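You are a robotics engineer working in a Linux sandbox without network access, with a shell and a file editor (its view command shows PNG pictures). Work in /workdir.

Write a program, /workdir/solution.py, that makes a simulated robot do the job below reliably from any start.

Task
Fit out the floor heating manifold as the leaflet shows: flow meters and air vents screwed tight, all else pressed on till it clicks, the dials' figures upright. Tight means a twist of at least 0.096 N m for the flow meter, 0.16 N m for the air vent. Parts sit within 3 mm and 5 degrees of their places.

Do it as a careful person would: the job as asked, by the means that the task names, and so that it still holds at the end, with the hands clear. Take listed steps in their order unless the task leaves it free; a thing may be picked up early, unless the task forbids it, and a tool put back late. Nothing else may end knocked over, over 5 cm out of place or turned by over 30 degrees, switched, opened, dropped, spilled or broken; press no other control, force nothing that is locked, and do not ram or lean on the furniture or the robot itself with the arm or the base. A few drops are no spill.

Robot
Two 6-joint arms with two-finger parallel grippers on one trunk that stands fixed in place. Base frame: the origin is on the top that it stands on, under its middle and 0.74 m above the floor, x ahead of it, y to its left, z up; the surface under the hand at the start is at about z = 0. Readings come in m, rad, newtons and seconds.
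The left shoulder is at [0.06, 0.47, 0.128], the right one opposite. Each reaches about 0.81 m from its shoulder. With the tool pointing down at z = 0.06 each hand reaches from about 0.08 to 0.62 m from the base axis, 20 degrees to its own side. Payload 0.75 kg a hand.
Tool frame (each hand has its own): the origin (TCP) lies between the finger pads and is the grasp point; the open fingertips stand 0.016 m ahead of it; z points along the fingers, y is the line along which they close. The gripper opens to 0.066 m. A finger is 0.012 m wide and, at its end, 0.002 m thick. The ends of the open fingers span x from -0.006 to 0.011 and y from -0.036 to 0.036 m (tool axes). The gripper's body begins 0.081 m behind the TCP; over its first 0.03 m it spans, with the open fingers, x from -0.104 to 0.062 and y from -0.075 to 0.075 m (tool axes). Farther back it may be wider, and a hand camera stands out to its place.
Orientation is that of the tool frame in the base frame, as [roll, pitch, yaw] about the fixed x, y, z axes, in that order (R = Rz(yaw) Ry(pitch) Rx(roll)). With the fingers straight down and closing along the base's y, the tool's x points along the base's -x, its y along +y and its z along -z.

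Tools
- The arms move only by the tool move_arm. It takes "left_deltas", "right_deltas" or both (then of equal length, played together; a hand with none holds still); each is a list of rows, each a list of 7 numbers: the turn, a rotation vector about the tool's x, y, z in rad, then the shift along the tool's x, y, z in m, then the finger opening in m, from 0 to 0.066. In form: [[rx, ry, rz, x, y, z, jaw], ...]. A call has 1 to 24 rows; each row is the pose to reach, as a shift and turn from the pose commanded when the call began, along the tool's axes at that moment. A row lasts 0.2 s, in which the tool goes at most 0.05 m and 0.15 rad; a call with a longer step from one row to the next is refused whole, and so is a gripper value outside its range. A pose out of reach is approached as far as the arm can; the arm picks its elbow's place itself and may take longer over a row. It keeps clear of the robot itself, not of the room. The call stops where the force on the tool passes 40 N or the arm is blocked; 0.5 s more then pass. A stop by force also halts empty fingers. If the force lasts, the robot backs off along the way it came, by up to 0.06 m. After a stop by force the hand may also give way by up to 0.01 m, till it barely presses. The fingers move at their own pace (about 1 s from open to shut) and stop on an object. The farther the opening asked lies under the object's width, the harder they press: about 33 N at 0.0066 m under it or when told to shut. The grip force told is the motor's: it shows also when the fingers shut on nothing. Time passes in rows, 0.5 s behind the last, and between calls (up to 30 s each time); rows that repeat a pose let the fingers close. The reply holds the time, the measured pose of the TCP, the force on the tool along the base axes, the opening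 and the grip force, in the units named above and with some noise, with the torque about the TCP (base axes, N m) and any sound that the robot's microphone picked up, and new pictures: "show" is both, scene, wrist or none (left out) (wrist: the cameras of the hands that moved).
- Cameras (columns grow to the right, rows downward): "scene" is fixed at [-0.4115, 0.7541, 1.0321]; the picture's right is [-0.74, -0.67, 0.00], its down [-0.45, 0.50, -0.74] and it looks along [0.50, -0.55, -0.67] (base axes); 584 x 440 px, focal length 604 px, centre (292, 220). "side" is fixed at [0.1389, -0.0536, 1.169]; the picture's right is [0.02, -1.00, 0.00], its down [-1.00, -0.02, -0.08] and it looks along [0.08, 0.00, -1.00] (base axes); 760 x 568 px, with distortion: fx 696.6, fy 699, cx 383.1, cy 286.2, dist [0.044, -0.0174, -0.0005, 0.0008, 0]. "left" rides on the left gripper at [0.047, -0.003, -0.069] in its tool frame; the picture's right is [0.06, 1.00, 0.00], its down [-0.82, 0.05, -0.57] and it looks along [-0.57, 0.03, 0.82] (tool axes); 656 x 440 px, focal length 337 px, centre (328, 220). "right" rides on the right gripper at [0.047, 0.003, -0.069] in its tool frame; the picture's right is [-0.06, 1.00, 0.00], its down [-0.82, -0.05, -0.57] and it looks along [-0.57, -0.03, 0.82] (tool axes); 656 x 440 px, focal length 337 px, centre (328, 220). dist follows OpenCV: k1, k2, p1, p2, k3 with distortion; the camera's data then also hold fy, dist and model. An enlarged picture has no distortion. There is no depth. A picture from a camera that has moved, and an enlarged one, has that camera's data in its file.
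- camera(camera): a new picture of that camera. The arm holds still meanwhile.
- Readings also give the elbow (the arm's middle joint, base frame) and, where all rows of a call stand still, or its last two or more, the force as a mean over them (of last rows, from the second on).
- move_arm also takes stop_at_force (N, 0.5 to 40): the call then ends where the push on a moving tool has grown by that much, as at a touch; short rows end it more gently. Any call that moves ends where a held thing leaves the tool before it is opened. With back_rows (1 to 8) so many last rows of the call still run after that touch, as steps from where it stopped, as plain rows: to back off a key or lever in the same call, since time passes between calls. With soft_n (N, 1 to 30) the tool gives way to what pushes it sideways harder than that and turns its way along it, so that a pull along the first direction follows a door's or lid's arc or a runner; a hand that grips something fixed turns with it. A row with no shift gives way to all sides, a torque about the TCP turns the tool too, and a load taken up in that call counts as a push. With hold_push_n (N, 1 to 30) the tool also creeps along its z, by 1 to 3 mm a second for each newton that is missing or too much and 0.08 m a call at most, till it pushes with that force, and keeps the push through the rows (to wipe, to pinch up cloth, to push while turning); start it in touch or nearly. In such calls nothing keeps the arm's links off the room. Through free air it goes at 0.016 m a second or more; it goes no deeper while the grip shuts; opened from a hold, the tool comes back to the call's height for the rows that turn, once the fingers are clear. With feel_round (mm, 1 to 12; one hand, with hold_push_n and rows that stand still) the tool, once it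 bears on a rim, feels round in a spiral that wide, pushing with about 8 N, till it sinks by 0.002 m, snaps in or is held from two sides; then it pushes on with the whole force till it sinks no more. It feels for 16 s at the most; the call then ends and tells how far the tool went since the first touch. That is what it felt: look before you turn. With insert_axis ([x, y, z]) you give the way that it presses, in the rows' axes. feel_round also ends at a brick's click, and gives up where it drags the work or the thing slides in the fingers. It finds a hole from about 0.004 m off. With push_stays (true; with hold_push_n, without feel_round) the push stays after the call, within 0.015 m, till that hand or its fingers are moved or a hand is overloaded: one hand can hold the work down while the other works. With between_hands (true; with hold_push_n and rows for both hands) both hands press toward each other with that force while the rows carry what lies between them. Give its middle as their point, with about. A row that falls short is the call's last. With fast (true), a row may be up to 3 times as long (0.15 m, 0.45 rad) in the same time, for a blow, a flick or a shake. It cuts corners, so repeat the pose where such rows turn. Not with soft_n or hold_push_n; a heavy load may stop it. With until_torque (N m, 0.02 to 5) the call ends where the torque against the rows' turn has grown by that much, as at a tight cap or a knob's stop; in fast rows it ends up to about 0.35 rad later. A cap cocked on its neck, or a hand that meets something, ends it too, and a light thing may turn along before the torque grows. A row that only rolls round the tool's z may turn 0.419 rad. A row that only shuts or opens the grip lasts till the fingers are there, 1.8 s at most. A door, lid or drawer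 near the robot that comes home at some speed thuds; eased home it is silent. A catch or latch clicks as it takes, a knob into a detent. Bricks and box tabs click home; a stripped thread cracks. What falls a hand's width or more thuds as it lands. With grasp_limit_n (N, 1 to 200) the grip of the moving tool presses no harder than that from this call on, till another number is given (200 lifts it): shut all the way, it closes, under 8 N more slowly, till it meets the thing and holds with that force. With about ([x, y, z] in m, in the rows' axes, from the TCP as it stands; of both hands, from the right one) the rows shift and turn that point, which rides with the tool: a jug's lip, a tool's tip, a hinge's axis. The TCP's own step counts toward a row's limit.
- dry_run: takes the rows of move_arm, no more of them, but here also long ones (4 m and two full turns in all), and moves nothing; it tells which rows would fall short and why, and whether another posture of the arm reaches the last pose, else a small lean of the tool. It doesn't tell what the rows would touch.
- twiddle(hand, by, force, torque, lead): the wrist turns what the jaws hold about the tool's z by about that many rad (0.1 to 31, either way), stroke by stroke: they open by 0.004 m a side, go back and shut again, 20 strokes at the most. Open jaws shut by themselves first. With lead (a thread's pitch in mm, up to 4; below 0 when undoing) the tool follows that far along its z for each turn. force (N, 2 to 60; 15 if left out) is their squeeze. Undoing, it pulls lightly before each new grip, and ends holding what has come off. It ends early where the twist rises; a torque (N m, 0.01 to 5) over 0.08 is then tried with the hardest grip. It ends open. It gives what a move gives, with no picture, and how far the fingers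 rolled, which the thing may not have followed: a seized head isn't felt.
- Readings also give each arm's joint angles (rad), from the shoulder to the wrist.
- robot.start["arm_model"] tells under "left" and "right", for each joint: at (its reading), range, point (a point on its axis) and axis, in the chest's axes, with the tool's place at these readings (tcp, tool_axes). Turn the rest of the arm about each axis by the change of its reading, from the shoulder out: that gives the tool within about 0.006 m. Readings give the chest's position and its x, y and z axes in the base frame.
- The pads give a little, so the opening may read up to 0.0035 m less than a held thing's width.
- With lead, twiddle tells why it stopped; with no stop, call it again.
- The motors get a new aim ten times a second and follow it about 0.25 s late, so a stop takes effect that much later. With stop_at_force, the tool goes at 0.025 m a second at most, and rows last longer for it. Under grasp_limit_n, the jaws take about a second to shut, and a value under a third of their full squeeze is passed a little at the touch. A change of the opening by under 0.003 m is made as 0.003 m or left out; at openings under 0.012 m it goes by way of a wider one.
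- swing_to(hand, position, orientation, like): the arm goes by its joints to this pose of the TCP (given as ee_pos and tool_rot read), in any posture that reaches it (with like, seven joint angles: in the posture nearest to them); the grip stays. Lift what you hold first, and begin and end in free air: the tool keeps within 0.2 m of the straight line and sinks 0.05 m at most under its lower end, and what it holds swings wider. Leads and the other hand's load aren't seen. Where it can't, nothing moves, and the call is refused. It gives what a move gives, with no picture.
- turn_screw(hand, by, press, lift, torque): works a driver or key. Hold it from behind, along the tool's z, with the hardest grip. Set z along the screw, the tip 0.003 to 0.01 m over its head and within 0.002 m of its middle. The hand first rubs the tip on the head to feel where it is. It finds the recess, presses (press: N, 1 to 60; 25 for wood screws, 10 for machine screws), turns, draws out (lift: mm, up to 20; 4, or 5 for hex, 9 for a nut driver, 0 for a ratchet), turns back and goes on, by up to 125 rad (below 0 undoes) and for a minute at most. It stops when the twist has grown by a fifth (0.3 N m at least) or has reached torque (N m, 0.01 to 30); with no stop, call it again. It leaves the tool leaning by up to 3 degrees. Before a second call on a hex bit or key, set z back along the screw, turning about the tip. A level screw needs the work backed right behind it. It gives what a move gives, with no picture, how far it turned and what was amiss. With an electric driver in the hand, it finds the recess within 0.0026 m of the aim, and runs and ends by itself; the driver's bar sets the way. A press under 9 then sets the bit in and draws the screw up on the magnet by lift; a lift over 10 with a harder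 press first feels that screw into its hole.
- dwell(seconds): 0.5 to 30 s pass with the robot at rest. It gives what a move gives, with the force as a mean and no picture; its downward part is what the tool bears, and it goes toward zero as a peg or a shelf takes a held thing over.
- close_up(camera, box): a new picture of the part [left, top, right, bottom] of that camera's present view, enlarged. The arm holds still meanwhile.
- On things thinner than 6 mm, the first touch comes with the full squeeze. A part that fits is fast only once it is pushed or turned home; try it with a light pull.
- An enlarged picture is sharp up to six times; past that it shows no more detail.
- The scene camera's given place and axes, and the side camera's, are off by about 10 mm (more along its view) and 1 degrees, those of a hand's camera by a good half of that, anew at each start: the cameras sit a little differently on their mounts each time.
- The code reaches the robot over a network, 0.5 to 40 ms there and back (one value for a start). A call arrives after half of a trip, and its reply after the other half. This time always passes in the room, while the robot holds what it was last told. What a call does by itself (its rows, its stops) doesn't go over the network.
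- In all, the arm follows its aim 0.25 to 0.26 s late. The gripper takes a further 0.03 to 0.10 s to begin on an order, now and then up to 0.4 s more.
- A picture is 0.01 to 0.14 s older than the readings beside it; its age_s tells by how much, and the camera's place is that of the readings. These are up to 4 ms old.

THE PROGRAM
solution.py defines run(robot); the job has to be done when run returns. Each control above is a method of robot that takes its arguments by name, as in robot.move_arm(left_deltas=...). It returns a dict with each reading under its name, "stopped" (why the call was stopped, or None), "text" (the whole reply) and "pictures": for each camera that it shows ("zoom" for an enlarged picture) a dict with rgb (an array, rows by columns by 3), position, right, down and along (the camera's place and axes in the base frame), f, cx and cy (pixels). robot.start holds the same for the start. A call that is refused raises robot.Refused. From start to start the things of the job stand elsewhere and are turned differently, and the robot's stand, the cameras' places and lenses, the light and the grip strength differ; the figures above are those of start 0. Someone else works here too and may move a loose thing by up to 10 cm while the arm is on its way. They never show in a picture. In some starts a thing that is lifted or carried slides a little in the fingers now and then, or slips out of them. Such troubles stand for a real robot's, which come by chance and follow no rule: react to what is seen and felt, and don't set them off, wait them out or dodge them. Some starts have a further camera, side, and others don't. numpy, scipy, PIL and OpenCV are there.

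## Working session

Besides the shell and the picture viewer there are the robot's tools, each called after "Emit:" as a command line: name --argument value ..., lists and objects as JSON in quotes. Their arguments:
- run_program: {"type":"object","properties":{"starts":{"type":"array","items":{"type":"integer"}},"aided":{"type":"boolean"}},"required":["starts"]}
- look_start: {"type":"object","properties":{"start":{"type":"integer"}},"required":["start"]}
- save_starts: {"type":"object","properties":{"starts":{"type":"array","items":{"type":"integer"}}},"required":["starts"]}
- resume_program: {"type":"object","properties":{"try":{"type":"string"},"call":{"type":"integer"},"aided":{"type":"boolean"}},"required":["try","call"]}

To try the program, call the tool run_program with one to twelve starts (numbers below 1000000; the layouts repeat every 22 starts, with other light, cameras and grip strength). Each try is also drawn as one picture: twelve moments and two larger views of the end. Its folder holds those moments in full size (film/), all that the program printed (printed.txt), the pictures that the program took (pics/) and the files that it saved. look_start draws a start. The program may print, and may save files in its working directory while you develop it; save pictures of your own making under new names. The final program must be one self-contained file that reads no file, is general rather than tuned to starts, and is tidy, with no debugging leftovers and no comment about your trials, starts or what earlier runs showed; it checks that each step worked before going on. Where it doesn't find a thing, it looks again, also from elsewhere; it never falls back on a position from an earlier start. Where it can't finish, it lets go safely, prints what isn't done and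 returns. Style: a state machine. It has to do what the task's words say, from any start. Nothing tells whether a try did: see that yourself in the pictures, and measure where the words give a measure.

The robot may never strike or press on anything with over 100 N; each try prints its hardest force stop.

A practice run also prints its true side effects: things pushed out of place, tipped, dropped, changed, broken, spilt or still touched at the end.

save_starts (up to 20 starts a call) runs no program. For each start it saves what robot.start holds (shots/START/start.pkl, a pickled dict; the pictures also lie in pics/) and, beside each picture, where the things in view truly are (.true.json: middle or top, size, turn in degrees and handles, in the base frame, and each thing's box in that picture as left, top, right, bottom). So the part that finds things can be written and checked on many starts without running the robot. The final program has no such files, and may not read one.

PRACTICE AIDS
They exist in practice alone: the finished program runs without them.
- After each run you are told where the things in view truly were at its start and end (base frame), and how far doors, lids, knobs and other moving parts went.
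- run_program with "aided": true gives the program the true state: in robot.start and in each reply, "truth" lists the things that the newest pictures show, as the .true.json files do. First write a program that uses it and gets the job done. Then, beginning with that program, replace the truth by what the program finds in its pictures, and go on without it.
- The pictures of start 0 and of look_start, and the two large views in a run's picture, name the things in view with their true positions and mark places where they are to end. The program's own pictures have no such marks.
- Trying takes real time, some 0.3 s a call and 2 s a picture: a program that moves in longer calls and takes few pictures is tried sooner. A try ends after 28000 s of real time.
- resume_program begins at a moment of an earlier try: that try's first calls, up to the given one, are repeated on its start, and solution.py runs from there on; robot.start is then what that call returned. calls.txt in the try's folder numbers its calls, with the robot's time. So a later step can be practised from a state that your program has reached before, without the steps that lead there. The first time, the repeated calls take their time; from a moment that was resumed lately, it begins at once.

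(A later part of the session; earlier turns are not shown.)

```bash
cd /workdir && cat sm.sh last.sh; cat src/j_job.py
```

```text
#!/bin/bash
# summary of mishaps and sounds per start
for d in runs/$1_start*; do echo "== $d $(grep -c ' INSERT' $d/dev.txt) ins $(grep -c ' SET_DOWN' $d/dev.txt) set $(grep -c ' SEARCH' $d/dev.txt) srch $(grep -c ' SCREW' $d/dev.txt) scr $(grep -c ' APPROACH' $d/dev.txt) appr $(grep -c 'sink off' $d/dev.txt) sinks $(grep -c 'heard: snap' $d/dev.txt) snaps $(grep -c 'look [lr] free' $d/dev.txt) free"; grep "!!\|heard:.*pop\|thud\|crack\|Traceback\|seated.*False" $d/dev.txt | cut -c1-${2:-150} | head -${3:-12}; done
#!/bin/bash
# montage of each start's last hand picture
python3 - "$@" <<'P'
import sys,glob,os
from mont import mont
from PIL import Image, ImageDraw
ims=[]
for d in sorted(glob.glob('/workdir/runs/%s_start*'%sys.argv[1])):
    f=max(glob.glob(d+'/pics/*.png'),key=lambda f:int(os.path.basename(f).split('_')[0]))
    im=Image.open(f).convert('RGB'); ImageDraw.Draw(im).text((5,5),d[-10:],fill=(255,255,0),font_size=22); ims.append(im)
mont(ims,'/workdir/v/a.png',3,0.8,False)
ims=[]
for d in sorted(glob.glob('/workdir/runs/%s_start*'%sys.argv[1])):
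    im=Image.open(sorted(glob.glob(d+'/film/*.png'))[-1]).convert('RGB'); w,h=im.size
    im=im.crop((int(w*.25),int(h*.2),int(w*.75),int(h*.75))).resize((520,430),Image.LANCZOS); ImageDraw.Draw(im).text((5,5),d[-10:],fill=(255,255,0),font_size=22); ims.append(im)
mont(ims,'/workdir/v/b.png',3,1,False)
P


# ---------------------------------------------------------------- the job

class State(enum.Enum):
    """Each state is the method of Job of the same name, which returns the next state."""
    LOCATE = "find the manifold and the leaflet"
    PLAN = "choose the next part"
    SEARCH = "look for a part that is missing"
    APPROACH = "bring the hand over the part"
    SHOVE = "push the part out of a tight place"
    GRASP = "take the part"
    CARRY = "bring the part over its seat"
    SET_DOWN = "lay the part on the table for another grip"
    INSERT = "put the part into its seat"
    PRESS = "press the part till it clicks"
    RELEASE = "let go of the part in its seat"
    SCREW = "screw the part tight"
    CHECK = "look at the part in its seat"
    RECOVER = "get clear after a mishap"
    FINISH = "let go, withdraw and report"
    END = "end"


MOST_STATES, MOST_TRIES, MOST_LOOKS, MOST_SEARCHES, MOST_MISHAPS = 1200, 24, 4, 30, 60
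# Poses of the left tool from which to look at the manifold: x, y, z in mm, yaw and tilt in degrees.
FIRST_VIEWS = ((-125, 120, 280, -25, 5), (-20, 70, 210, -110, -20), (20, 150, 220, 10, 5), (-70, 140, 270, -40, 0),
               (-40, 230, 280, -70, 0), (-60, 30, 260, -50, -15), (-150, 40, 260, 0, 10))
# Offsets at which a part is tried on its seat: along the hand, where its camera judges worst, and sideways.
PECKS = np.array([(0, 0)] + [(side * x, side * y) for x, y in (
    (1.3, 0), (0.6, 1.2), (-0.6, 1.2), (2.6, 0), (3.9, 0), (2.3, 1.4), (-2.3, 1.4), (5.3, 0), (0, 2.6), (4.2, 1.6),
    (-4.2, 1.6)) for side in (1, -1)]) * MM
FIRST_PECKS = 11  # how many of them are tried before the part is drawn out and looked at again
ENTRY = 3.3 * MM  # how far under the rim a part has to get
FIRM_PUSH, HARDEST_PUSH = 36, 48
THREAD_PITCH, THREAD_TURNS = 1.6 * MM, 2.8
TIGHT_MARGIN = 1.25


class Job:
    def __init__(self, robot):
        self.room = Room(robot)
        self.arm = self.room.arms[0]
        self.pick = self.seat = self.spin = None
        self.spoilt = []
        self.searches = self.mishaps = self.fumbles = 0

    def run(self, state=State.LOCATE):
        for count in itertools.count():
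            if state is State.END:
                return
            state = self.step(State.FINISH if count == MOST_STATES else state)

    def step(self, state):
        try:
            return getattr(self, state.name.lower())()
        except Mishap as mishap:
            print(f"Could not {state.value}: {mishap}.")
            self.mishaps += 1
            return State.RECOVER if self.mishaps < MOST_MISHAPS else State.FINISH

    # -- moves and looks that several states use

    def go(self, arm, q, opening=None):
        """Takes an arm to a posture through free air."""
        held = self.room.held
        if not arm.in_step:
            arm.swing(arm.q)
        load = held and (held.pose(held.kind.shape.hull), 0)
        route = self.room.space(arm).route(q, max(arm.jaw, min(opening or 0, JAW_OPEN)), load)
        if route is None:
            raise Mishap("there is no clear way")
        arm.grip, (path, pace) = opening or arm.grip, route
        arm.follow(path, step=0.045 * pace, spin=(0.135 if held else 0.25) * pace)

    def travel(self, arm, q, opening=None):
        """The same, once the other arm is out of the way. That one loses its aim whenever this one is stopped."""
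        other = next(other for other in self.room.arms if other is not arm)
        if not other.at_rest:
            self.arm = other
            self.go(other, REST, JAW_OPEN)
        self.arm, other.in_step = arm, False
        self.go(arm, q, opening)

    def travel_to(self, arm, tool, opening=None):
        q = self.room.space(arm).posture(tool)
        if q is None:
            raise Mishap("a pose is out of reach")
        self.travel(arm, q, opening)

    def look_from(self, arm, q):
        self.travel(arm, q, JAW_OPEN)
        return self.room.look(arm)

    def look_at_held(self):
        """Checks the hold and finds the part in the fingers. Tells whether it was seen."""
        self.arm.check_hold()
        held, view = self.room.held, self.room.look(self.arm)
        seen = self.room.sight_held(self.arm, view)
        if seen and held.kind in DIALS and (upright := read_dial(view, self.arm.tool @ held.pose)):
            held.pose, held.read = self.arm.tool.inv @ upright, True
        return seen

    def look_at_seat(self):
        """The part as it is best seen in the seat, or None. Unless it clearly sits well, it is seen from more sides."""
        room, seat, eyes, best = self.room, self.seat, [], None
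        top = seat.part.pose((seat.kind.shape.top + 3 * MM) * Z)
        rim = top + seat.kind.shape.radius * np.array([heading(spin) for spin in SPINS[::6]])
        overhead = [top + 0.15 * Z] if seat.deceptive else []
        while len(eyes) < MOST_LOOKS and not (self.sits_well(best) and best.read == (seat.kind in DIALS)):
            vantage = eyes and room.vantage(top, 0.15, rim, np.ones(len(rim)), eyes + overhead)
            view = self.look_from(*vantage) if vantage else room.look(self.arm)
            eyes.append(view.camera.p)
            parts = filter(None, (best, room.sight_seated(self.arm, view, seat)))
            best = max(parts, key=lambda part: (part.read, part.merit), default=None)
        return best

    def sits_well(self, part):
        """Whether this part is as far in as it should be by now, and square."""
        seat = self.seat
        if not part or not (seat.fast or seat.torque):
            return False
        highest = seat.home + 3 * MM if seat.fast else seat.gate - 1.5 * MM
        return bool(part.pose.p[2] < highest and abs(turn_vector(part.pose.R)[2]) < 3.5 * DEG)

    def tool_for(self, height, offset=0):
        """The tool's pose that has the held part upright over its seat at this height."""
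        return self.seat.at(height, self.spin).shifted(offset) @ self.room.held.pose.inv

    @property
    def held_end(self):
        return (self.arm.tool @ self.room.held.pose).p

    @property
    def held_grip(self):
        return Grip(self.room.held.pose.inv, self.arm.width)

    def let_go(self, force=0):
        self.arm.relax(force)
        self.room.held = None
        self.arm.set_grip(max(self.arm.jaw, self.arm.width) + PLAY)
        self.arm.line(backed(self.arm.tool, STAND_OFF))

    def hover(self, offset, rim):
        self.arm.line(self.tool_for(rim + 3 * MM, offset), within=0.5 * MM)

    def sink(self, offset, rim, floor):
        """Lowers the part past the rim till it bears on something. Gives the height at which it stops."""
        for height in np.arange(rim - 3.5 * MM, floor - 1.5 * MM, -3 * MM):
            self.arm.line(self.tool_for(height, offset), step=4 * MM)
            if self.held_end[2] - height > 2.6 * MM or self.arm.clicked:
                break
        return self.held_end[2]

    def push(self, force):
        """Presses the part straight down from where it is."""
        offset = (self.held_end - self.seat.spot) * (1, 1, 0)
        self.arm.press(self.tool_for(self.held_end[2], offset), self.held_end, force)

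    def feel_rim(self, across):
        """The height at which the part stands on the seat's rim, going by the arm's readings, or None if unclear."""
        gate, rims = self.seat.gate, []
        for offset in (5 * MM * across, -5 * MM * across):
            self.hover(offset, gate + 1 * MM)
            rims.append(self.sink(offset, gate, gate - 6 * MM))
            self.arm.line(self.arm.tool.shifted((max(gate - rims[-1], 0) + 4 * MM) * Z))
            if abs(rims[-1] - gate) < 2 * MM:
                return rims[-1]
        return max(rims) if np.ptp(rims) < 1.5 * MM and abs(max(rims) - gate) < 4.5 * MM else None

    def peck(self, offset, rim):
        """Tries the part on its seat at this offset. Tells whether it went in."""
        self.hover(offset, rim)
        depth = rim - self.sink(offset, rim, rim - self.seat.gate + self.seat.home)
        if 1.2 * MM < depth < ENTRY and not self.arm.clicked:
            self.push(16)
            depth = rim - self.held_end[2]
        if depth < ENTRY and not self.arm.clicked:
            self.arm.line(self.arm.tool.shifted((max(depth, 0) + 3 * MM) * Z))
        return depth >= ENTRY or self.arm.clicked

    def draw_out(self):
        """Lifts the part off its seat, for another try as it is or in a new grip."""
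        self.arm.line(self.tool_for(self.seat.mouth + HOVER))
        self.fumbles += 1
        return State.INSERT if self.fumbles < 3 else State.SET_DOWN

    def stroke(self, strokes, point):
        """Grips the part in its seat and turns it once, or till it is tight. Gives the number of spins made."""
        arm, seat, path = self.arm, self.seat, strokes.path
        arm.pinch(seat.kind.width)
        done = 0
        while done < len(path) - 1 and not seat.fast:
            slack = seat.turned < (THREAD_TURNS - 0.9) * TURN
            count = min(9 if slack else 2 if seat.stiff else 5, len(path) - 1 - done)
            onward = arm.q + path[done + 1:done + count + 1] - path[done]
            arm.follow(onward, spin=strokes.spin, **arm.bearing_down(point, 3))
            done += count
            seat.turned += count * SPINS[1]
            if slack:
                seat.idle_twists += (arm.twist,)
            elif arm.twist - np.median(seat.idle_twists) > TIGHT_MARGIN * seat.torque * math.cos(strokes.lean):
                seat.stiff += 1
            seat.fast = seat.stiff >= 3 and seat.turned > (THREAD_TURNS + 0.3) * TURN
        arm.relax()
        arm.set_grip(seat.kind.width + 1.5 * PLAY)
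        return done

    # -- the states

    def locate(self):
        room, views = self.room, []
        for arm in room.arms[::-1]:
            side, anchored = SIDE[arm.hand], 0
            for x, y, z, yaw, tilt in FIRST_VIEWS:
                tool = Pose(np.array([x, y * side, z]) * MM, about_z(yaw * side * DEG) @ DOWN @ about_y(tilt * DEG))
                if anchored < 3 and (q := room.space(arm).nearest_posture(tool)) is not None:
                    view = self.look_from(arm, q)
                    anchored += view.anchored
                    views += [(arm, view)] * view.anchored
            if anchored < 2:
                print("The manifold was not found.")
                return State.FINISH
        room.leaflet = find_leaflet([view for _, view in views])
        room.wonder()
        for arm, view in views:
            room.scan(arm, view)
        return State.PLAN

    def plan(self):
        seats = [seat for seat in self.room.seats if not seat.done]
        if not seats or any(seat.tries >= MOST_TRIES for seat in seats):
            return State.FINISH
        self.seat = next((seat for seat in seats if seat.stale or seat.filled), None)
        if self.seat:
            return State.CHECK if self.seat.stale else State.SCREW
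        floor = BEARABLE if self.searches < 3 else LAST_RESORT
        self.pick = Chooser(self.room, seats[0].kind, self.spoilt, floor).choose()
        return State.APPROACH if self.pick else State.SEARCH

    def search(self):
        room = self.room
        self.searches += 1
        if self.searches > MOST_SEARCHES:
            return State.FINISH
        if self.searches == 1:
            kind = next(seat.kind for seat in room.seats if not seat.done)
            for part in room.loose:
                if part.kind is kind:
                    part.doubt = 10 * MM
                    room.wonder(part.middle)
        if self.searches % 10 == 3:
            for seat in room.seats:
                seat.stale = seat.tries > 0 and not seat.filled
        if room.interest.sum() < 15:
            room.wonder()
        if vantage := room.next_vantage():
            room.scan(vantage[0], self.look_from(*vantage))
        return State.PLAN

    def approach(self):
        room, pick = self.room, self.pick
        arm, part, planned = pick.arm, pick.part, pick.tool
        self.spoilt.append(dataclasses.replace(pick, part=dataclasses.replace(part)))
        self.travel_to(arm, backed(planned, STAND_OFF), pick.grip.opening + PLAY)
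        view = room.look(arm)
        part.doubt = max(part.doubt, 3 * MM)
        room.scan(arm, view)
        if part not in room.loose:
            return State.PLAN
        if part.kind in DIALS and not part.read and (upright := read_dial(view, part.pose)):
            part.pose, part.read = upright, True
            self.spoilt.pop()
            return State.PLAN
        rating = Chooser(room, part.kind).rate_pick(arm, part, pick.grip, pick.spin, -math.inf)
        shift = planned.twist_to(pick.tool)
        if norm(shift[3:]) > 12 * MM or norm(shift[:3]) > 0.4 or rating < min(0, pick.score - 1.5 * MM):
            return State.PLAN
        return State.GRASP if pick.shove is None else State.SHOVE

    def shove(self):
        pick, arm, part, start = self.pick, self.arm, self.pick.part, self.pick.tool
        arm.set_grip(pick.grip.opening)
        arm.line(backed(start, 20 * MM), within=1 * MM)
        for share in np.linspace(0, 1, 2 + int(norm(pick.shove) / 0.012)):
            arm.line(start.shifted(share * pick.shove), step=6 * MM)
            if norm(start.p + share * pick.shove - arm.tool.p) > 6 * MM:
                break
        part.pose, part.doubt = part.pose.shifted(max(share - 8 * MM / norm(pick.shove), 0) * pick.shove), 15 * MM
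        arm.line(backed(arm.tool.shifted(-6 * MM * unit(pick.shove)), STAND_OFF))
        self.room.wonder(part.middle)
        self.room.scan(arm, self.room.look(arm))
        return State.PLAN

    def grasp(self):
        room, pick = self.room, self.pick
        arm, part = pick.arm, pick.part
        if room.space(arm, part).rate([pick.tool], arm.jaw) < GOOD:
            arm.grip = pick.grip.opening
        arm.line(backed(pick.tool, 17 * MM))
        found = room.finder(arm, room.look(arm)).again(part)
        if not found:
            arm.line(backed(pick.tool, STAND_OFF))
            room.lose(part)
            return State.PLAN
        part.pose = found.pose
        arm.line(backed(pick.tool, 15 * MM), within=(0.5 if pick.relay else 1) * MM)
        arm.line(pick.tool, step=6 * MM)
        if (pick.tool.p - arm.tool.p) @ pick.tool.axis > 4 * MM:
            raise Mishap("the fingers met something")
        room.loose.remove(part)
        room.held = Part(part.kind, arm.tool.inv @ part.pose, read=part.read)
        room.held.pose.p[1] -= room.held.pose(pick.grip.pose(0.01 * Z)[2] * Z)[1]
        room.taken = dataclasses.replace(room.held, doubt=(10 if part.propped else 2) * MM)
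        self.searches = self.fumbles = 0
        arm.pinch(pick.grip.width, *(2 * radius * MM for radius, _, _ in part.kind.body if pick.relay))
        try:
            arm.line(arm.tool.shifted((2 * LIFT if part.on_seat else LIFT) * Z))
        except Mishap:
            arm.grip = pick.grip.opening  # what does not come up freely is let go
            raise
        seen = self.look_at_held()
        if seen:
            self.spoilt.pop()
        return State.CARRY if seen and not pick.relay else State.SET_DOWN

    def carry(self):
        held, arm = self.room.held, self.arm
        if held.kind in DIALS and not held.read:
            return State.SET_DOWN
        spins = (0.0,) if held.read else tuple(SPINS)
        _, self.spin, self.seat = Chooser(self.room, held.kind).seat_for(arm, self.held_grip, spins)
        if self.seat is None:
            return State.SET_DOWN
        arm.clicked = False
        self.travel_to(arm, self.tool_for(self.seat.mouth + HOVER))
        return State.INSERT if self.look_at_held() else State.SET_DOWN

    def set_down(self):
        room, arm, held, self.seat = self.room, self.arm, self.room.held, None
        room.setbacks[arm, self.pick.grip] += not self.pick.relay
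        chooser = Chooser(room, held.kind)
        staged = chooser.stage(arm, self.held_grip) or next(chooser.stagings(arm, self.held_grip), None)
        laid, tool = staged if staged and self.fumbles < 4 else (self.pick.part, self.pick.part.pose @ held.pose.inv)
        end = tool @ held.pose
        self.travel_to(arm, tool.shifted(LIFT * Z))
        self.look_at_held()
        tool = (tool @ held.pose).moved_to(end) @ held.pose.inv
        arm.line(tool.shifted(8 * MM * Z))
        arm.line(tool.shifted(-1.5 * MM * Z), step=4 * MM)
        laid.doubt = 10 * MM
        room.loose.append(laid)
        self.let_go()
        room.scan(arm, room.look(arm))
        return State.PLAN

    def insert(self):
        seat, arm = self.seat, self.arm
        seat.tries, seat.stale = seat.tries + 1, True
        if seat.mouth > seat.gate:
            arm.line(self.tool_for(seat.mouth + 3 * MM), within=1.2 * MM)
            arm.line(self.tool_for(seat.gate + 8 * MM), step=12 * MM)
        arm.line(self.tool_for(seat.gate + 4 * MM), within=1 * MM)
        if self.look_at_held():
            across = unit(arm.tool.R[:, 1] * (1, 1, 0))
            rim = self.feel_rim(across) if seat.torque else seat.gate
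            offsets = (PECKS if self.fumbles else PECKS[:FIRST_PECKS]) @ [np.cross(Z, across), across]
            if rim and any(self.peck(offset, rim) for offset in offsets):
                if not seat.torque:
                    return State.PRESS
                self.look_at_held()
                if rim - self.held_end[2] > 0.6 * ENTRY:
                    return State.RELEASE
        return self.draw_out()

    def press(self):
        arm, force, limit = self.arm, 18, min(FIRM_PUSH + 4 * (self.seat.tries - 1), HARDEST_PUSH)
        for _ in range(10):
            if not arm.clicked and self.held_end[2] > self.seat.home - 7 * MM:
                self.push(force)
                force += min(12, 1.2 * (limit - norm(arm.force)))
        if not arm.clicked:
            arm.relax()
        return State.RELEASE if arm.clicked else self.draw_out()

    def release(self):
        seat = self.seat
        seat.filled, seat.fast, seat.turned, seat.stiff = True, False, 0.0, 0
        self.let_go(10)
        seat.fast = self.arm.clicked and not seat.torque
        return State.CHECK

    def screw(self):
        room, seat = self.room, self.seat
        seat.tries, seat.fast, seat.stiff = seat.tries + 1, False, 0
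        opening, point = seat.kind.width + 1.5 * PLAY, seat.at(seat.entered + 41 * MM).p
        options = [room.space(arm, seat).strokes(point, opening) for arm in room.arms]
        strokes = max(options, key=lambda option: option.value)
        if not strokes.postures:
            raise Mishap("no hand can turn it")
        arm, limit = strokes.arm, seat.turned + 5 * TURN
        self.travel_to(arm, backed(strokes.tools[0], STAND_OFF), opening)
        room.look(arm)
        while seat.turned < limit and not seat.fast:
            first = strokes.tools[0].shifted(-THREAD_PITCH * np.clip(seat.turned / TURN - 0.5, 0, THREAD_TURNS) * Z)
            if norm((first.p - arm.tool.p) * (1, 1, 0.4)) > 1.3 * MM:
                arm.line(first, within=1 * MM)
            done = self.stroke(strokes, point)
            if not seat.fast:
                arm.follow(arm.q + strokes.path[done - 1::-1] - strokes.path[done], spin=strokes.spin)
        arm.line(backed(arm.tool, STAND_OFF))
        return State.CHECK

    def check(self):
        room, seat = self.room, self.seat
        room.loose = [part for part in room.loose if norm(part.middle - seat.part.middle) > 25 * MM]
        seat.stale = False
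        part = self.look_at_seat()
        threaded = bool(part) and (0 < seat.turned < 4 * TURN or seat.stiff > 0)
        seat.filled, seat.done = self.sits_well(part) or threaded, self.sits_well(part) and seat.fast
        if not part:
            room.wonder(seat.spot)
        elif not seat.filled:
            part.pose = seat.at(part.pose.p[2], turn_vector(part.pose.R)[2])
            room.loose.append(part)
        return State.PLAN

    def recover(self):
        room, arm, held, seat = self.room, self.arm, self.room.held, self.seat
        at_seat = held and seat and norm(self.held_end - seat.at(seat.gate).p) < seat.mouth - seat.gate + 2 * HOVER
        if at_seat and (arm.clicked or not arm.holding):
            return State.RELEASE
        if held and arm.holding:
            self.fumbles += 1
            with contextlib.suppress(Mishap):
                arm.line(arm.tool.shifted((seat.mouth + HOVER - self.held_end[2] if at_seat else 2 * HOVER) * Z))
            return State.CARRY if self.look_at_held() and self.fumbles < 3 and not self.pick.relay else State.SET_DOWN
        if held:
            room.wonder(self.held_end)
        room.held = None
        with contextlib.suppress(Mishap):
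            arm.set_grip(arm.grip or max(arm.jaw, arm.width) + PLAY)
            arm.line(backed(arm.tool, STAND_OFF if arm.tool.p[2] < 0.18 else 0))
        if seat and seat.filled and not seat.done:
            return State.CHECK
        room.scan(arm, room.look(arm))
        return State.PLAN

    def finish(self):
        if self.room.held and self.arm.holding:
            with contextlib.suppress(Mishap):
                self.set_down()
        for arm in sorted(self.room.arms, key=lambda arm: arm is not self.arm):
            with contextlib.suppress(Mishap):
                self.go(arm, REST, None if arm.holding else JAW_OPEN)
        undone = [seat.name for seat in self.room.seats if not seat.done]
        print("Not done: " + ", ".join(undone) if undone else "The manifold is fitted out.")
        return State.END


def run(robot):
    Job(robot).run()
```

Emit:
run_program --starts '[1024,1025,1026,1027,1028,1029,1030,1031,1032,1033,1034,1035]' --aided false

```text
start 1024: the program ran to its end; ended at 1734 s after 1326 calls; force stops 0; side effects: none; picture: runs/044_start1024/film.png
truly, at the start (base frame, m): flow meter middle [0.442, 0.099, 0.011], turned -130.0 degrees; locking collar middle [0.386, -0.36, 0.008], turned 45.0 degrees; adapter ring middle [0.343, -0.487, 0.006], turned -96.0 degrees; valve actuator middle [0.162, -0.251, 0.026], turned 105.0 degrees; flow meter middle [0.168, 0.255, 0.011], turned 138.0 degrees; locking collar middle [0.493, -0.19, 0.008], turned 96.0 degrees; adapter ring middle [0.43, -0.423, 0.006], turned 72.0 degrees; valve actuator middle [0.354, -0.225, 0.026], turned -55.0 degrees; flow meter middle [0.369, 0.24, 0.011], turned 97.0 degrees; locking collar middle [0.481, -0.018, 0.008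], turned 60.0 degrees; adapter ring middle [0.245, -0.297, 0.006], turned -50.0 degrees; valve actuator middle [0.192, -0.415, 0.026], turned 64.0 degrees; flow meter middle [0.162, 0.369, 0.011], turned 77.0 degrees; locking collar middle [0.288, -0.226, 0.008], turned 177.0 degrees; adapter ring middle [0.129, -0.01, 0.006], turned 18.0 degrees; valve actuator middle [0.469, -0.344, 0.026], turned 19.0 degrees
truly, at the end (base frame, m): flow meter middle [0.365, 0.105, 0.134], turned -84.0 degrees; locking collar middle [0.365, 0.005, 0.121], turned 74.0 degrees; adapter ring middle [0.265, -0.045, 0.104], turned -27.0 degrees; valve actuator middle [0.265, 0.005, 0.128], turned 105.0 degrees; flow meter middle [0.365, -0.045, 0.134], turned 143.0 degrees; locking collar middle [0.365, 0.055, 0.121], turned -115.0 degrees; adapter ring middle [0.265, 0.105, 0.104], turned -31.0 degrees; valve actuator middle [0.265, -0.045, 0.128], turned -25.0 degrees; flow meter middle [0.365, 0.055, 0.134], turned 59.0 degrees; locking collar middle [0.365, 0.105, 0.121], turned 65.0 degrees; adapter ring middle [0.265, 0.005, 0.104], turned -32.0 degrees; valve actuator middle [0.265, 0.105, 0.128], turned 124.0 degrees; flow meter middle [0.365, 0.005, 0.134], turned -175.0 degrees; locking collar middle [0.365, -0.045, 0.121], turned 47.0 degrees; adapter ring middle [0.265, 0.055, 0.104], turned 88.0 degrees; valve actuator middle [0.265, 0.055, 0.128], turned 69.0 degrees
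Could not press the part till it clicks: stopped in row 6 (left hand): the held thing left the tool; the commanded pose is now the measured one.
The manifold is fitted out.

start 1025: the program ran to its end; ended at 1743 s after 1278 calls; force stops 0; side effects: none; picture: runs/044_start1025/film.png
truly, at the start (base frame, m): flow meter middle [0.209, -0.049, 0.011], turned 179.0 degrees; locking collar middle [0.51, -0.163, 0.008], turned -22.0 degrees; adapter ring middle [0.513, -0.23, 0.006], turned 49.0 degrees; valve actuator middle [0.349, -0.392, 0.026], turned 132.0 degrees; flow meter middle [0.441, 0.399, 0.011], turned 171.0 degrees; locking collar middle [0.178, -0.169, 0.008], turned -147.0 degrees; adapter ring middle [0.503, -0.48, 0.006], turned 118.0 degrees; valve actuator middle [0.492, -0.355, 0.026], turned -42.0 degrees; flow meter middle [0.534, 0.117, 0.011], turned 65.0 degrees; locking collar middle [0.196, 0.059, 0.008], turned 122.0 degrees; adapter ring middle [0.37, -0.255, 0.006], turned 44.0 degrees; valve actuator middle [0.42, -0.532, 0.026], turned 88.0 degrees; flow meter middle [0.532, 0.043, 0.011], turned 18.0 degrees; locking collar middle [0.561, -0.292, 0.008], turned 5.0 degrees; adapter ring middle [0.221, -0.248, 0.006], turned 72.0 degrees; valve actuator middle [0.196, -0.388, 0.026], turned 104.0 degrees
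truly, at the end (base frame, m): flow meter middle [0.415, 0.055, 0.134], turned -85.0 degrees; locking collar middle [0.415, 0.005, 0.121], turned -113.0 degrees; adapter ring middle [0.315, 0.055, 0.104], turned 72.0 degrees; valve actuator middle [0.315, -0.095, 0.128], turned -179.0 degrees; flow meter middle [0.415, 0.005, 0.134], turned 175.0 degrees; locking collar middle [0.415, -0.095, 0.121], turned 93.0 degrees; adapter ring middle [0.315, -0.095, 0.104], turned 168.0 degrees; valve actuator middle [0.315, 0.005, 0.128], turned 5.0 degrees; flow meter middle [0.415, -0.045, 0.134], turned -165.0 degrees; locking collar middle [0.415, 0.055, 0.121], turned 153.0 degrees; valve actuator middle [0.315, 0.055, 0.128], turned 168.0 degrees; flow meter middle [0.415, -0.095, 0.134], turned 159.0 degrees; locking collar middle [0.415, -0.045, 0.121], turned 55.0 degrees; adapter ring middle [0.315, 0.005, 0.104], turned -88.0 degrees; valve actuator middle [0.315, -0.045, 0.128], turned 134.0 degrees; air vent middle [0.415, -0.155, 0.134], turned -4.0 degrees
The manifold is fitted out.

start 1026: the program ran to its end; ended at 1464 s after 1166 calls; force stops 0; side effects: none; picture: runs/044_start1026/film.png
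truly, at the start (base frame, m): flow meter middle [0.246, -0.18, 0.017], turned 132.0 degrees; locking collar middle [0.16, -0.131, 0.008], turned -127.0 degrees; adapter ring middle [0.54, -0.478, 0.006], turned 37.0 degrees; valve actuator middle [0.19, -0.323, 0.026], turned 4.0 degrees; flow meter middle [0.346, 0.104, 0.011], turned 69.0 degrees; locking collar middle [0.517, -0.196, 0.008], turned -159.0 degrees; adapter ring middle [0.35, -0.641, 0.006], turned -37.0 degrees; valve actuator middle [0.375, -0.457, 0.026], turned -70.0 degrees; flow meter middle [0.308, 0.269, 0.011], turned -118.0 degrees; locking collar middle [0.536, -0.37, 0.008], turned 72.0 degrees; adapter ring middle [0.511, -0.3, 0.006], turned -145.0 degrees; valve actuator middle [0.511, -0.598, 0.026], turned 41.0 degrees; flow meter middle [0.427, 0.302, 0.011], turned 94.0 degrees; locking collar middle [0.229, -0.083, 0.008], turned 96.0 degrees; adapter ring middle [0.217, -0.557, 0.006], turned 66.0 degrees; valve actuator middle [0.631, -0.399, 0.026], turned -16.0 degrees
truly, at the end (base frame, m): flow meter middle [0.415, -0.045, 0.134], turned 91.0 degrees; locking collar middle [0.415, -0.095, 0.121], turned 74.0 degrees; adapter ring middle [0.315, -0.045, 0.104], turned 97.0 degrees; valve actuator middle [0.315, -0.045, 0.128], turned 14.0 degrees; flow meter middle [0.415, -0.195, 0.134], turned 63.0 degrees; locking collar middle [0.415, -0.045, 0.121], turned -177.0 degrees; adapter ring middle [0.315, -0.195, 0.104], turned 42.0 degrees; valve actuator middle [0.315, -0.095, 0.128], turned -10.0 degrees; flow meter middle [0.415, -0.095, 0.134], turned -165.0 degrees; locking collar middle [0.415, -0.195, 0.121], turned 129.0 degrees; adapter ring middle [0.315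, -0.095, 0.104], turned -106.0 degrees; valve actuator middle [0.315, -0.145, 0.128], turned 121.0 degrees; flow meter middle [0.415, -0.145, 0.134], turned 70.0 degrees; locking collar middle [0.415, -0.145, 0.121], turned -3.0 degrees; adapter ring middle [0.315, -0.145, 0.104], turned 146.0 degrees; valve actuator middle [0.315, -0.195, 0.128], turned 24.0 degrees
The manifold is fitted out.

start 1027: the program ran to its end; ended at 3956 s after 2905 calls; force stops 0; side effects: none; picture: runs/044_start1027/film.png
truly, at the start (base frame, m): flow meter middle [0.221, -0.068, 0.011], turned -115.0 degrees; locking collar middle [0.538, -0.273, 0.008], turned 8.0 degrees; adapter ring middle [0.569, -0.521, 0.006], turned -32.0 degrees; valve actuator middle [0.344, -0.463, 0.026], turned -45.0 degrees; flow meter middle [0.218, 0.039, 0.011], turned -131.0 degrees; locking collar middle [0.274, -0.342, 0.008], turned 169.0 degrees; adapter ring middle [0.499, -0.134, 0.006], turned 167.0 degrees; valve actuator middle [0.51, -0.349, 0.026], turned -159.0 degrees; flow meter middle [0.547, 0.287, 0.011], turned 15.0 degrees; locking collar middle [0.167, -0.32, 0.008], turned -76.0 degrees; adapter ring middle [0.485, -0.216, 0.006], turned -108.0 degrees; valve actuator middle [0.185, -0.224, 0.026], turned -162.0 degrees; flow meter middle [0.476, 0.117, 0.011], turned -162.0 degrees; locking collar middle [0.545, -0.215, 0.008], turned 70.0 degrees; adapter ring middle [0.678, -0.354, 0.006], turned -125.0 degrees; valve actuator middle [0.278, -0.554, 0.026], turned 50.0 degrees
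truly, at the end (base frame, m): flow meter middle [0.415, -0.095, 0.134], turned 159.0 degrees; locking collar middle [0.415, -0.045, 0.121], turned 49.0 degrees; adapter ring middle [0.569, -0.521, 0.006], turned -32.0 degrees; valve actuator middle [0.344, -0.463, 0.026], turned -45.0 degrees; flow meter middle [0.415, -0.045, 0.134], turned -165.0 degrees; locking collar middle [0.415, -0.145, 0.121], turned -172.0 degrees; adapter ring middle [0.499, -0.134, 0.006], turned 167.0 degrees; valve actuator middle [0.51, -0.349, 0.026], turned -159.0 degrees; flow meter middle [0.415, -0.145, 0.134], turned -24.0 degrees; locking collar middle [0.415, -0.095, 0.121], turned -27.0 degrees; adapter ring middle [0.485, -0.216, 0.006], turned -108.0 degrees; valve actuator middle [0.185, -0.224, 0.026], turned -162.0 degrees; flow meter middle [0.415, 0.005, 0.134], turned 105.0 degrees; locking collar middle [0.415, 0.005, 0.121], turned 21.0 degrees; adapter ring middle [0.678, -0.354, 0.006], turned -125.0 degrees; valve actuator middle [0.278, -0.554, 0.026], turned 50.0 degrees
Not done: air vent on the flow bar, adapter ring 1, adapter ring 2, adapter ring 3, adapter ring 4, valve actuator 1, valve actuator 2, valve actuator 3, valve actuator 4, red dial on the flow bar, blue dial on the return bar

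start 1028: the program ran to its end; ended at 1585 s after 1223 calls; force stops 0; side effects: none; picture: runs/044_start1028/film.png
truly, at the start (base frame, m): flow meter middle [0.451, 0.186, 0.011], turned -98.0 degrees; locking collar middle [0.116, -0.031, 0.008], turned -101.0 degrees; adapter ring middle [0.074, -0.319, 0.006], turned 125.0 degrees; valve actuator middle [0.233, -0.341, 0.026], turned 80.0 degrees; flow meter middle [0.384, -0.065, 0.011], turned 86.0 degrees; locking collar middle [0.516, -0.321, 0.008], turned -2.0 degrees; adapter ring middle [0.489, -0.422, 0.006], turned 80.0 degrees; valve actuator middle [0.412, -0.266, 0.026], turned 47.0 degrees; flow meter middle [0.472, 0.379, 0.011], turned 72.0 degrees; locking collar middle [0.261, -0.538, 0.008], turned 45.0 degrees; adapter ring middle [0.327, -0.277, 0.006], turned 139.0 degrees; valve actuator middle [0.416, -0.174, 0.026], turned -146.0 degrees; flow meter middle [0.375, 0.169, 0.011], turned 14.0 degrees; locking collar middle [0.44, 0.004, 0.008], turned 61.0 degrees; adapter ring middle [0.397, -0.354, 0.006], turned 17.0 degrees; valve actuator middle [0.094, -0.172, 0.026], turned -122.0 degrees
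truly, at the end (base frame, m): flow meter middle [0.315, -0.095, 0.134], turned 45.0 degrees; locking collar middle [0.315, -0.045, 0.121], turned 108.0 degrees; adapter ring middle [0.215, 0.055, 0.104], turned -45.0 degrees; valve actuator middle [0.215, 0.005, 0.128], turned 120.0 degrees; flow meter middle [0.315, 0.055, 0.134], turned 5.0 degrees; locking collar middle [0.315, -0.095, 0.121], turned 29.0 degrees; adapter ring middle [0.215, -0.095, 0.104], turned 139.0 degrees; valve actuator middle [0.215, -0.095, 0.128], turned 78.0 degrees; flow meter middle [0.315, 0.005, 0.134], turned 170.0 degrees; locking collar middle [0.315, 0.055, 0.121], turned 136.0 degrees; adapter ring middle [0.215, 0.005, 0.104], turned 178.0 degrees; valve actuator middle [0.215, 0.055, 0.128], turned -91.0 degrees; flow meter middle [0.315, -0.045, 0.134], turned -161.0 degrees; locking collar middle [0.315, 0.005, 0.121], turned 39.0 degrees; adapter ring middle [0.215, -0.045, 0.104], turned 55.0 degrees; valve actuator middle [0.215, -0.045, 0.128], turned -132.0 degrees
Could not bring the part over its seat: stopped in row 6 (right hand): the held thing left the tool; the commanded pose is now the measured one.
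The manifold is fitted out.

start 1029: the program ran to its end; ended at 1696 s after 1296 calls; force stops 0; side effects: none; picture: runs/044_start1029/film.png
truly, at the start (base frame, m): flow meter middle [0.28, 0.248, 0.011], turned 53.0 degrees; locking collar middle [0.503, -0.021, 0.008], turned 42.0 degrees; adapter ring middle [0.22, -0.259, 0.006], turned -98.0 degrees; valve actuator middle [0.194, -0.437, 0.026], turned 41.0 degrees; flow meter middle [0.459, 0.208, 0.011], turned -76.0 degrees; locking collar middle [0.472, -0.154, 0.008], turned -53.0 degrees; adapter ring middle [0.513, -0.373, 0.006], turned 66.0 degrees; valve actuator middle [0.125, -0.298, 0.026], turned -152.0 degrees; flow meter middle [0.496, 0.321, 0.011], turned 51.0 degrees; locking collar middle [0.425, -0.265, 0.008], turned 96.0 degrees; adapter ring middle [0.138, 0.012, 0.006], turned -98.0 degrees; valve actuator middle [0.352, -0.342, 0.026], turned 52.0 degrees; flow meter middle [0.2, 0.408, 0.011], turned 52.0 degrees; locking collar middle [0.147, -0.188, 0.008], turned -165.0 degrees; adapter ring middle [0.375, -0.421, 0.006], turned 100.0 degrees; valve actuator middle [0.442, -0.4, 0.026], turned 148.0 degrees
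truly, at the end (base frame, m): flow meter middle [0.365, -0.045, 0.134], turned -86.0 degrees; locking collar middle [0.365, 0.105, 0.121], turned 53.0 degrees; adapter ring middle [0.265, 0.005, 0.104], turned -79.0 degrees; valve actuator middle [0.265, 0.105, 0.128], turned -28.0 degrees; flow meter middle [0.365, 0.105, 0.134], turned -105.0 degrees; locking collar middle [0.365, 0.055, 0.121], turned -84.0 degrees; adapter ring middle [0.265, 0.105, 0.104], turned -47.0 degrees; valve actuator middle [0.265, 0.005, 0.128], turned -152.0 degrees; flow meter middle [0.365, 0.055, 0.134], turned -64.0 degrees; locking collar middle [0.365, 0.005, 0.121], turned 147.0 degrees; adapter ring middle [0.265, 0.055, 0.104], turned -78.0 degrees; valve actuator middle [0.265, -0.045, 0.128], turned 91.0 degrees; flow meter middle [0.365, 0.005, 0.134], turned -34.0 degrees; locking collar middle [0.365, -0.045, 0.121], turned 80.0 degrees; adapter ring middle [0.265, -0.045, 0.104], turned 150.0 degrees; valve actuator middle [0.265, 0.055, 0.128], turned -152.0 degrees
The manifold is fitted out.

start 1030: the program ran to its end; ended at 1547 s after 1194 calls; force stops 0; side effects: none; picture: runs/044_start1030/film.png
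truly, at the start (base frame, m): flow meter middle [0.088, 0.029, 0.011], turned -123.0 degrees; locking collar middle [0.454, -0.599, 0.008], turned -166.0 degrees; adapter ring middle [0.264, -0.447, 0.006], turned 134.0 degrees; valve actuator middle [0.427, -0.335, 0.026], turned 49.0 degrees; flow meter middle [0.461, -0.065, 0.011], turned 17.0 degrees; locking collar middle [0.417, -0.449, 0.008], turned -37.0 degrees; adapter ring middle [0.182, -0.442, 0.006], turned -113.0 degrees; valve actuator middle [0.33, -0.594, 0.026], turned 176.0 degrees; flow meter middle [0.118, 0.129, 0.011], turned -70.0 degrees; locking collar middle [0.292, -0.373, 0.008], turned -90.0 degrees; adapter ring middle [0.038, -0.2, 0.006], turned 35.0 degrees; valve actuator middle [0.516, -0.441, 0.026], turned -43.0 degrees; flow meter middle [0.193, 0.096, 0.011], turned 110.0 degrees; locking collar middle [0.441, -0.154, 0.008], turned -176.0 degrees; adapter ring middle [0.334, -0.466, 0.006], turned 180.0 degrees; valve actuator middle [0.429, -0.218, 0.026], turned 135.0 degrees
truly, at the end (base frame, m): flow meter middle [0.315, -0.095, 0.134], turned 60.0 degrees; locking collar middle [0.315, -0.195, 0.121], turned -96.0 degrees; adapter ring middle [0.215, -0.045, 0.104], turned -166.0 degrees; valve actuator middle [0.215, -0.095, 0.128], turned 99.0 degrees; flow meter middle [0.315, -0.045, 0.134], turned 40.0 degrees; locking collar middle [0.315, -0.095, 0.121], turned 22.0 degrees; adapter ring middle [0.215, -0.195, 0.104], turned 73.0 degrees; valve actuator middle [0.215, -0.045, 0.128], turned -84.0 degrees; flow meter middle [0.315, -0.145, 0.134], turned 46.0 degrees; locking collar middle [0.315, -0.045, 0.121], turned -49.0 degrees; adapter ring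 middle [0.215, -0.095, 0.104], turned 5.0 degrees; valve actuator middle [0.215, -0.195, 0.128], turned 18.0 degrees; flow meter middle [0.315, -0.195, 0.134], turned -32.0 degrees; locking collar middle [0.315, -0.145, 0.121], turned -176.0 degrees; adapter ring middle [0.215, -0.145, 0.104], turned -110.0 degrees; valve actuator middle [0.215, -0.145, 0.128], turned 166.0 degrees
The manifold is fitted out.

start 1031: the program ran to its end; ended at 1648 s after 1236 calls; force stops 0; side effects: none; picture: runs/044_start1031/film.png
truly, at the start (base frame, m): flow meter middle [0.205, 0.263, 0.011], turned 117.0 degrees; locking collar middle [0.669, -0.466, 0.008], turned -156.0 degrees; adapter ring middle [0.121, -0.225, 0.006], turned -60.0 degrees; valve actuator middle [0.298, -0.523, 0.026], turned -6.0 degrees; flow meter middle [0.189, 0.14, 0.011], turned 75.0 degrees; locking collar middle [0.518, -0.21, 0.008], turned -156.0 degrees; adapter ring middle [0.349, -0.35, 0.006], turned -60.0 degrees; valve actuator middle [0.479, -0.406, 0.026], turned 99.0 degrees; flow meter middle [0.271, 0.276, 0.011], turned 13.0 degrees; locking collar middle [0.572, -0.402, 0.008], turned 169.0 degrees; adapter ring middle [0.241, -0.587, 0.006], turned 28.0 degrees; valve actuator middle [0.645, -0.392, 0.026], turned 134.0 degrees; flow meter middle [0.194, 0.091, 0.011], turned -180.0 degrees; locking collar middle [0.524, -0.117, 0.008], turned 89.0 degrees; adapter ring middle [0.515, -0.272, 0.006], turned 23.0 degrees; valve actuator middle [0.392, -0.57, 0.026], turned -176.0 degrees
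truly, at the end (base frame, m): flow meter middle [0.415, -0.095, 0.134], turned 80.0 degrees; locking collar middle [0.415, -0.045, 0.121], turned -65.0 degrees; adapter ring middle [0.315, -0.095, 0.104], turned -81.0 degrees; valve actuator middle [0.315, -0.045, 0.128], turned 64.0 degrees; flow meter middle [0.415, -0.045, 0.134], turned 70.0 degrees; locking collar middle [0.415, -0.145, 0.121], turned -146.0 degrees; adapter ring middle [0.315, -0.145, 0.104], turned 50.0 degrees; valve actuator middle [0.315, -0.145, 0.128], turned 159.0 degrees; flow meter middle [0.415, -0.145, 0.134], turned 154.0 degrees; locking collar middle [0.415, -0.095, 0.121], turned 109.0 degrees; adapter ring middle [0.315, -0.045, 0.104], turned 118.0 degrees; valve actuator middle [0.315, -0.195, 0.128], turned -26.0 degrees; flow meter middle [0.415, -0.195, 0.134], turned -54.0 degrees; locking collar middle [0.415, -0.195, 0.121], turned 39.0 degrees; adapter ring middle [0.315, -0.195, 0.104], turned 34.0 degrees; valve actuator middle [0.315, -0.095, 0.128], turned -87.0 degrees
Could not take the part: stopped in row 4 (right hand): the held thing left the tool; the commanded pose is now the measured one.
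Could not take the part: the part is not in the grip.
The manifold is fitted out.

start 1032: the program ran to its end; ended at 1728 s after 1288 calls; force stops 0; side effects: none; picture: runs/044_start1032/film.png
truly, at the start (base frame, m): flow meter middle [0.23, 0.039, 0.011], turned -176.0 degrees; locking collar middle [0.205, -0.494, 0.008], turned 36.0 degrees; adapter ring middle [0.197, -0.592, 0.006], turned 114.0 degrees; valve actuator middle [0.187, -0.295, 0.026], turned -159.0 degrees; flow meter middle [0.182, 0.108, 0.011], turned 120.0 degrees; locking collar middle [0.318, -0.59, 0.008], turned -112.0 degrees; adapter ring middle [0.595, -0.476, 0.006], turned 101.0 degrees; valve actuator middle [0.423, -0.447, 0.026], turned -83.0 degrees; flow meter middle [0.432, 0.104, 0.011], turned 83.0 degrees; locking collar middle [0.463, -0.552, 0.008], turned 81.0 degrees; adapter ring middle [0.299, -0.495, 0.006], turned 64.0 degrees; valve actuator middle [0.515, -0.349, 0.026], turned -142.0 degrees; flow meter middle [0.549, 0.045, 0.011], turned -67.0 degrees; locking collar middle [0.197, -0.112, 0.008], turned -141.0 degrees; adapter ring middle [0.53, -0.208, 0.006], turned -28.0 degrees; valve actuator middle [0.436, -0.659, 0.026], turned 88.0 degrees
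truly, at the end (base frame, m): flow meter middle [0.415, -0.045, 0.134], turned 76.0 degrees; locking collar middle [0.415, -0.195, 0.121], turned 87.0 degrees; adapter ring middle [0.315, -0.045, 0.104], turned -145.0 degrees; valve actuator middle [0.315, -0.045, 0.128], turned -156.0 degrees; flow meter middle [0.415, -0.095, 0.134], turned 175.0 degrees; locking collar middle [0.415, -0.145, 0.121], turned -41.0 degrees; adapter ring middle [0.315, -0.145, 0.104], turned -111.0 degrees; valve actuator middle [0.315, -0.095, 0.128], turned -33.0 degrees; flow meter middle [0.415, -0.145, 0.134], turned 65.0 degrees; locking collar middle [0.415, -0.045, 0.121], turned 162.0 degrees; adapter ring middle [0.315, -0.095, 0.104], turned 125.0 degrees; valve actuator middle [0.315, -0.195, 0.128], turned -102.0 degrees; flow meter middle [0.415, -0.195, 0.134], turned -35.0 degrees; locking collar middle [0.415, -0.095, 0.121], turned -91.0 degrees; adapter ring middle [0.315, -0.195, 0.104], turned -28.0 degrees; valve actuator middle [0.315, -0.145, 0.128], turned 169.0 degrees
Could not lay the part on the table for another grip: stopped in row 22 (left hand): the held thing left the tool; the commanded pose is now the measured one.
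The manifold is fitted out.

start 1033: the program ran to its end; ended at 1560 s after 1210 calls; force stops 0; side effects: none; picture: runs/044_start1033/film.png
truly, at the start (base frame, m): flow meter middle [0.454, 0.098, 0.011], turned 168.0 degrees; locking collar middle [0.344, -0.463, 0.008], turned 0.0 degrees; adapter ring middle [0.108, -0.297, 0.006], turned -180.0 degrees; valve actuator middle [0.384, -0.396, 0.026], turned 171.0 degrees; flow meter middle [0.243, 0.298, 0.011], turned -4.0 degrees; locking collar middle [0.384, -0.564, 0.008], turned 89.0 degrees; adapter ring middle [0.219, -0.387, 0.006], turned 71.0 degrees; valve actuator middle [0.62, -0.51, 0.026], turned -55.0 degrees; flow meter middle [0.338, 0.283, 0.011], turned -176.0 degrees; locking collar middle [0.292, -0.384, 0.008], turned -74.0 degrees; adapter ring middle [0.203, -0.136, 0.006], turned -89.0 degrees; valve actuator middle [0.231, -0.534, 0.026], turned 151.0 degrees; flow meter middle [0.236, 0.148, 0.011], turned 135.0 degrees; locking collar middle [0.51, -0.117, 0.008], turned 106.0 degrees; adapter ring middle [0.463, -0.433, 0.006], turned -58.0 degrees; valve actuator middle [0.59, -0.401, 0.026], turned -116.0 degrees
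truly, at the end (base frame, m): flow meter middle [0.415, -0.045, 0.134], turned -165.0 degrees; locking collar middle [0.415, -0.145, 0.121], turned 50.0 degrees; adapter ring middle [0.315, -0.095, 0.104], turned 159.0 degrees; valve actuator middle [0.315, -0.095, 0.128], turned -139.0 degrees; flow meter middle [0.415, -0.145, 0.134], turned 155.0 degrees; locking collar middle [0.415, -0.195, 0.121], turned 158.0 degrees; adapter ring middle [0.315, -0.045, 0.104], turned 71.0 degrees; valve actuator middle [0.315, -0.195, 0.128], turned 5.0 degrees; flow meter middle [0.415, -0.195, 0.134], turned 105.0 degrees; locking collar middle [0.415, -0.095, 0.121], turned 16.0 degrees; adapter ring middle [0.315, -0.145, 0.104], turned -110.0 degrees; valve actuator middle [0.315, -0.045, 0.128], turned -129.0 degrees; flow meter middle [0.415, -0.095, 0.134], turned -95.0 degrees; locking collar middle [0.415, -0.045, 0.121], turned 66.0 degrees; adapter ring middle [0.315, -0.195, 0.104], turned -7.0 degrees; valve actuator middle [0.315, -0.145, 0.128], turned -66.0 degrees
The manifold is fitted out.

start 1034: the program ran to its end; ended at 1484 s after 1152 calls; force stops 0; side effects: none; picture: runs/044_start1034/film.png
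truly, at the start (base frame, m): flow meter middle [0.203, 0.189, 0.011], turned 111.0 degrees; locking collar middle [0.432, -0.198, 0.008], turned -36.0 degrees; adapter ring middle [0.2, -0.521, 0.006], turned 142.0 degrees; valve actuator middle [0.314, -0.332, 0.026], turned -107.0 degrees; flow meter middle [0.39, 0.144, 0.011], turned 7.0 degrees; locking collar middle [0.022, -0.325, 0.008], turned 106.0 degrees; adapter ring middle [0.473, -0.265, 0.006], turned -71.0 degrees; valve actuator middle [0.088, -0.099, 0.026], turned -144.0 degrees; flow meter middle [0.126, 0.033, 0.011], turned 94.0 degrees; locking collar middle [0.114, -0.199, 0.008], turned -94.0 degrees; adapter ring middle [0.236, -0.414, 0.006], turned -52.0 degrees; valve actuator middle [0.514, -0.378, 0.026], turned -165.0 degrees; flow meter middle [0.397, 0.083, 0.011], turned -25.0 degrees; locking collar middle [0.301, -0.264, 0.008], turned 27.0 degrees; adapter ring middle [0.159, -0.309, 0.006], turned -172.0 degrees; valve actuator middle [0.345, -0.5, 0.026], turned -139.0 degrees
truly, at the end (base frame, m): flow meter middle [0.315, 0.055, 0.134], turned 55.0 degrees; locking collar middle [0.315, 0.005, 0.121], turned -6.0 degrees; adapter ring middle [0.215, 0.055, 0.104], turned 13.0 degrees; valve actuator middle [0.215, -0.045, 0.128], turned -67.0 degrees; flow meter middle [0.315, 0.005, 0.134], turned 13.0 degrees; locking collar middle [0.315, 0.055, 0.121], turned 165.0 degrees; adapter ring middle [0.215, -0.095, 0.104], turned -2.0 degrees; valve actuator middle [0.215, -0.095, 0.128], turned -154.0 degrees; flow meter middle [0.315, -0.045, 0.134], turned 65.0 degrees; locking collar middle [0.315, -0.045, 0.121], turned -113.0 degrees; adapter ring middle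 [0.215, 0.005, 0.104], turned -3.0 degrees; valve actuator middle [0.215, 0.055, 0.128], turned -105.0 degrees; flow meter middle [0.315, -0.095, 0.134], turned 95.0 degrees; locking collar middle [0.315, -0.095, 0.121], turned 27.0 degrees; adapter ring middle [0.215, -0.045, 0.104], turned -161.0 degrees; valve actuator middle [0.215, 0.005, 0.128], turned -59.0 degrees
The manifold is fitted out.

start 1035: the program ran to its end; ended at 1732 s after 1301 calls; force stops 0; side effects: none; picture: runs/044_start1035/film.png
truly, at the start (base frame, m): flow meter middle [0.208, 0.054, 0.011], turned 27.0 degrees; locking collar middle [0.294, -0.419, 0.008], turned -175.0 degrees; adapter ring middle [0.183, -0.308, 0.006], turned -134.0 degrees; valve actuator middle [0.242, -0.482, 0.026], turned 159.0 degrees; flow meter middle [0.268, 0.148, 0.011], turned 107.0 degrees; locking collar middle [0.395, -0.342, 0.008], turned 36.0 degrees; adapter ring middle [0.269, -0.353, 0.006], turned -12.0 degrees; valve actuator middle [0.616, -0.455, 0.026], turned -79.0 degrees; flow meter middle [0.189, 0.303, 0.011], turned 53.0 degrees; locking collar middle [0.529, -0.031, 0.008], turned 175.0 degrees; adapter ring middle [0.518, -0.259, 0.006], turned -95.0 degrees; valve actuator middle [0.504, -0.352, 0.026], turned 89.0 degrees; flow meter middle [0.297, 0.315, 0.011], turned 122.0 degrees; locking collar middle [0.357, -0.461, 0.008], turned -79.0 degrees; adapter ring middle [0.53, -0.153, 0.006], turned 29.0 degrees; valve actuator middle [0.501, -0.471, 0.026], turned 105.0 degrees
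truly, at the end (base frame, m): flow meter middle [0.415, 0.005, 0.134], turned -52.0 degrees; locking collar middle [0.415, -0.095, 0.121], turned -135.0 degrees; adapter ring middle [0.315, 0.005, 0.104], turned -24.0 degrees; valve actuator middle [0.315, -0.145, 0.128], turned -130.0 degrees; flow meter middle [0.415, -0.145, 0.134], turned 154.0 degrees; locking collar middle [0.415, -0.045, 0.121], turned 116.0 degrees; adapter ring middle [0.315, -0.045, 0.104], turned 16.0 degrees; valve actuator middle [0.315, -0.095, 0.128], turned -18.0 degrees; flow meter middle [0.415, -0.095, 0.134], turned -20.0 degrees; locking collar middle [0.415, 0.005, 0.121], turned 85.0 degrees; adapter ring middle [0.315, -0.095, 0.104], turned -64.0 degrees; valve actuator middle [0.315, -0.045, 0.128], turned 139.0 degrees; flow meter middle [0.415, -0.045, 0.134], turned 75.0 degrees; locking collar middle [0.415, -0.145, 0.121], turned -27.0 degrees; adapter ring middle [0.315, -0.145, 0.104], turned 39.0 degrees; valve actuator middle [0.315, 0.005, 0.128], turned -175.0 degrees
Could not lay the part on the table for another grip: stopped in row 7 (left hand): the held thing left the tool; the commanded pose is now the measured one.
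Could not take the part: stopped in row 4 (left hand): the held thing left the tool; the commanded pose is now the measured one.
The manifold is fitted out.
```

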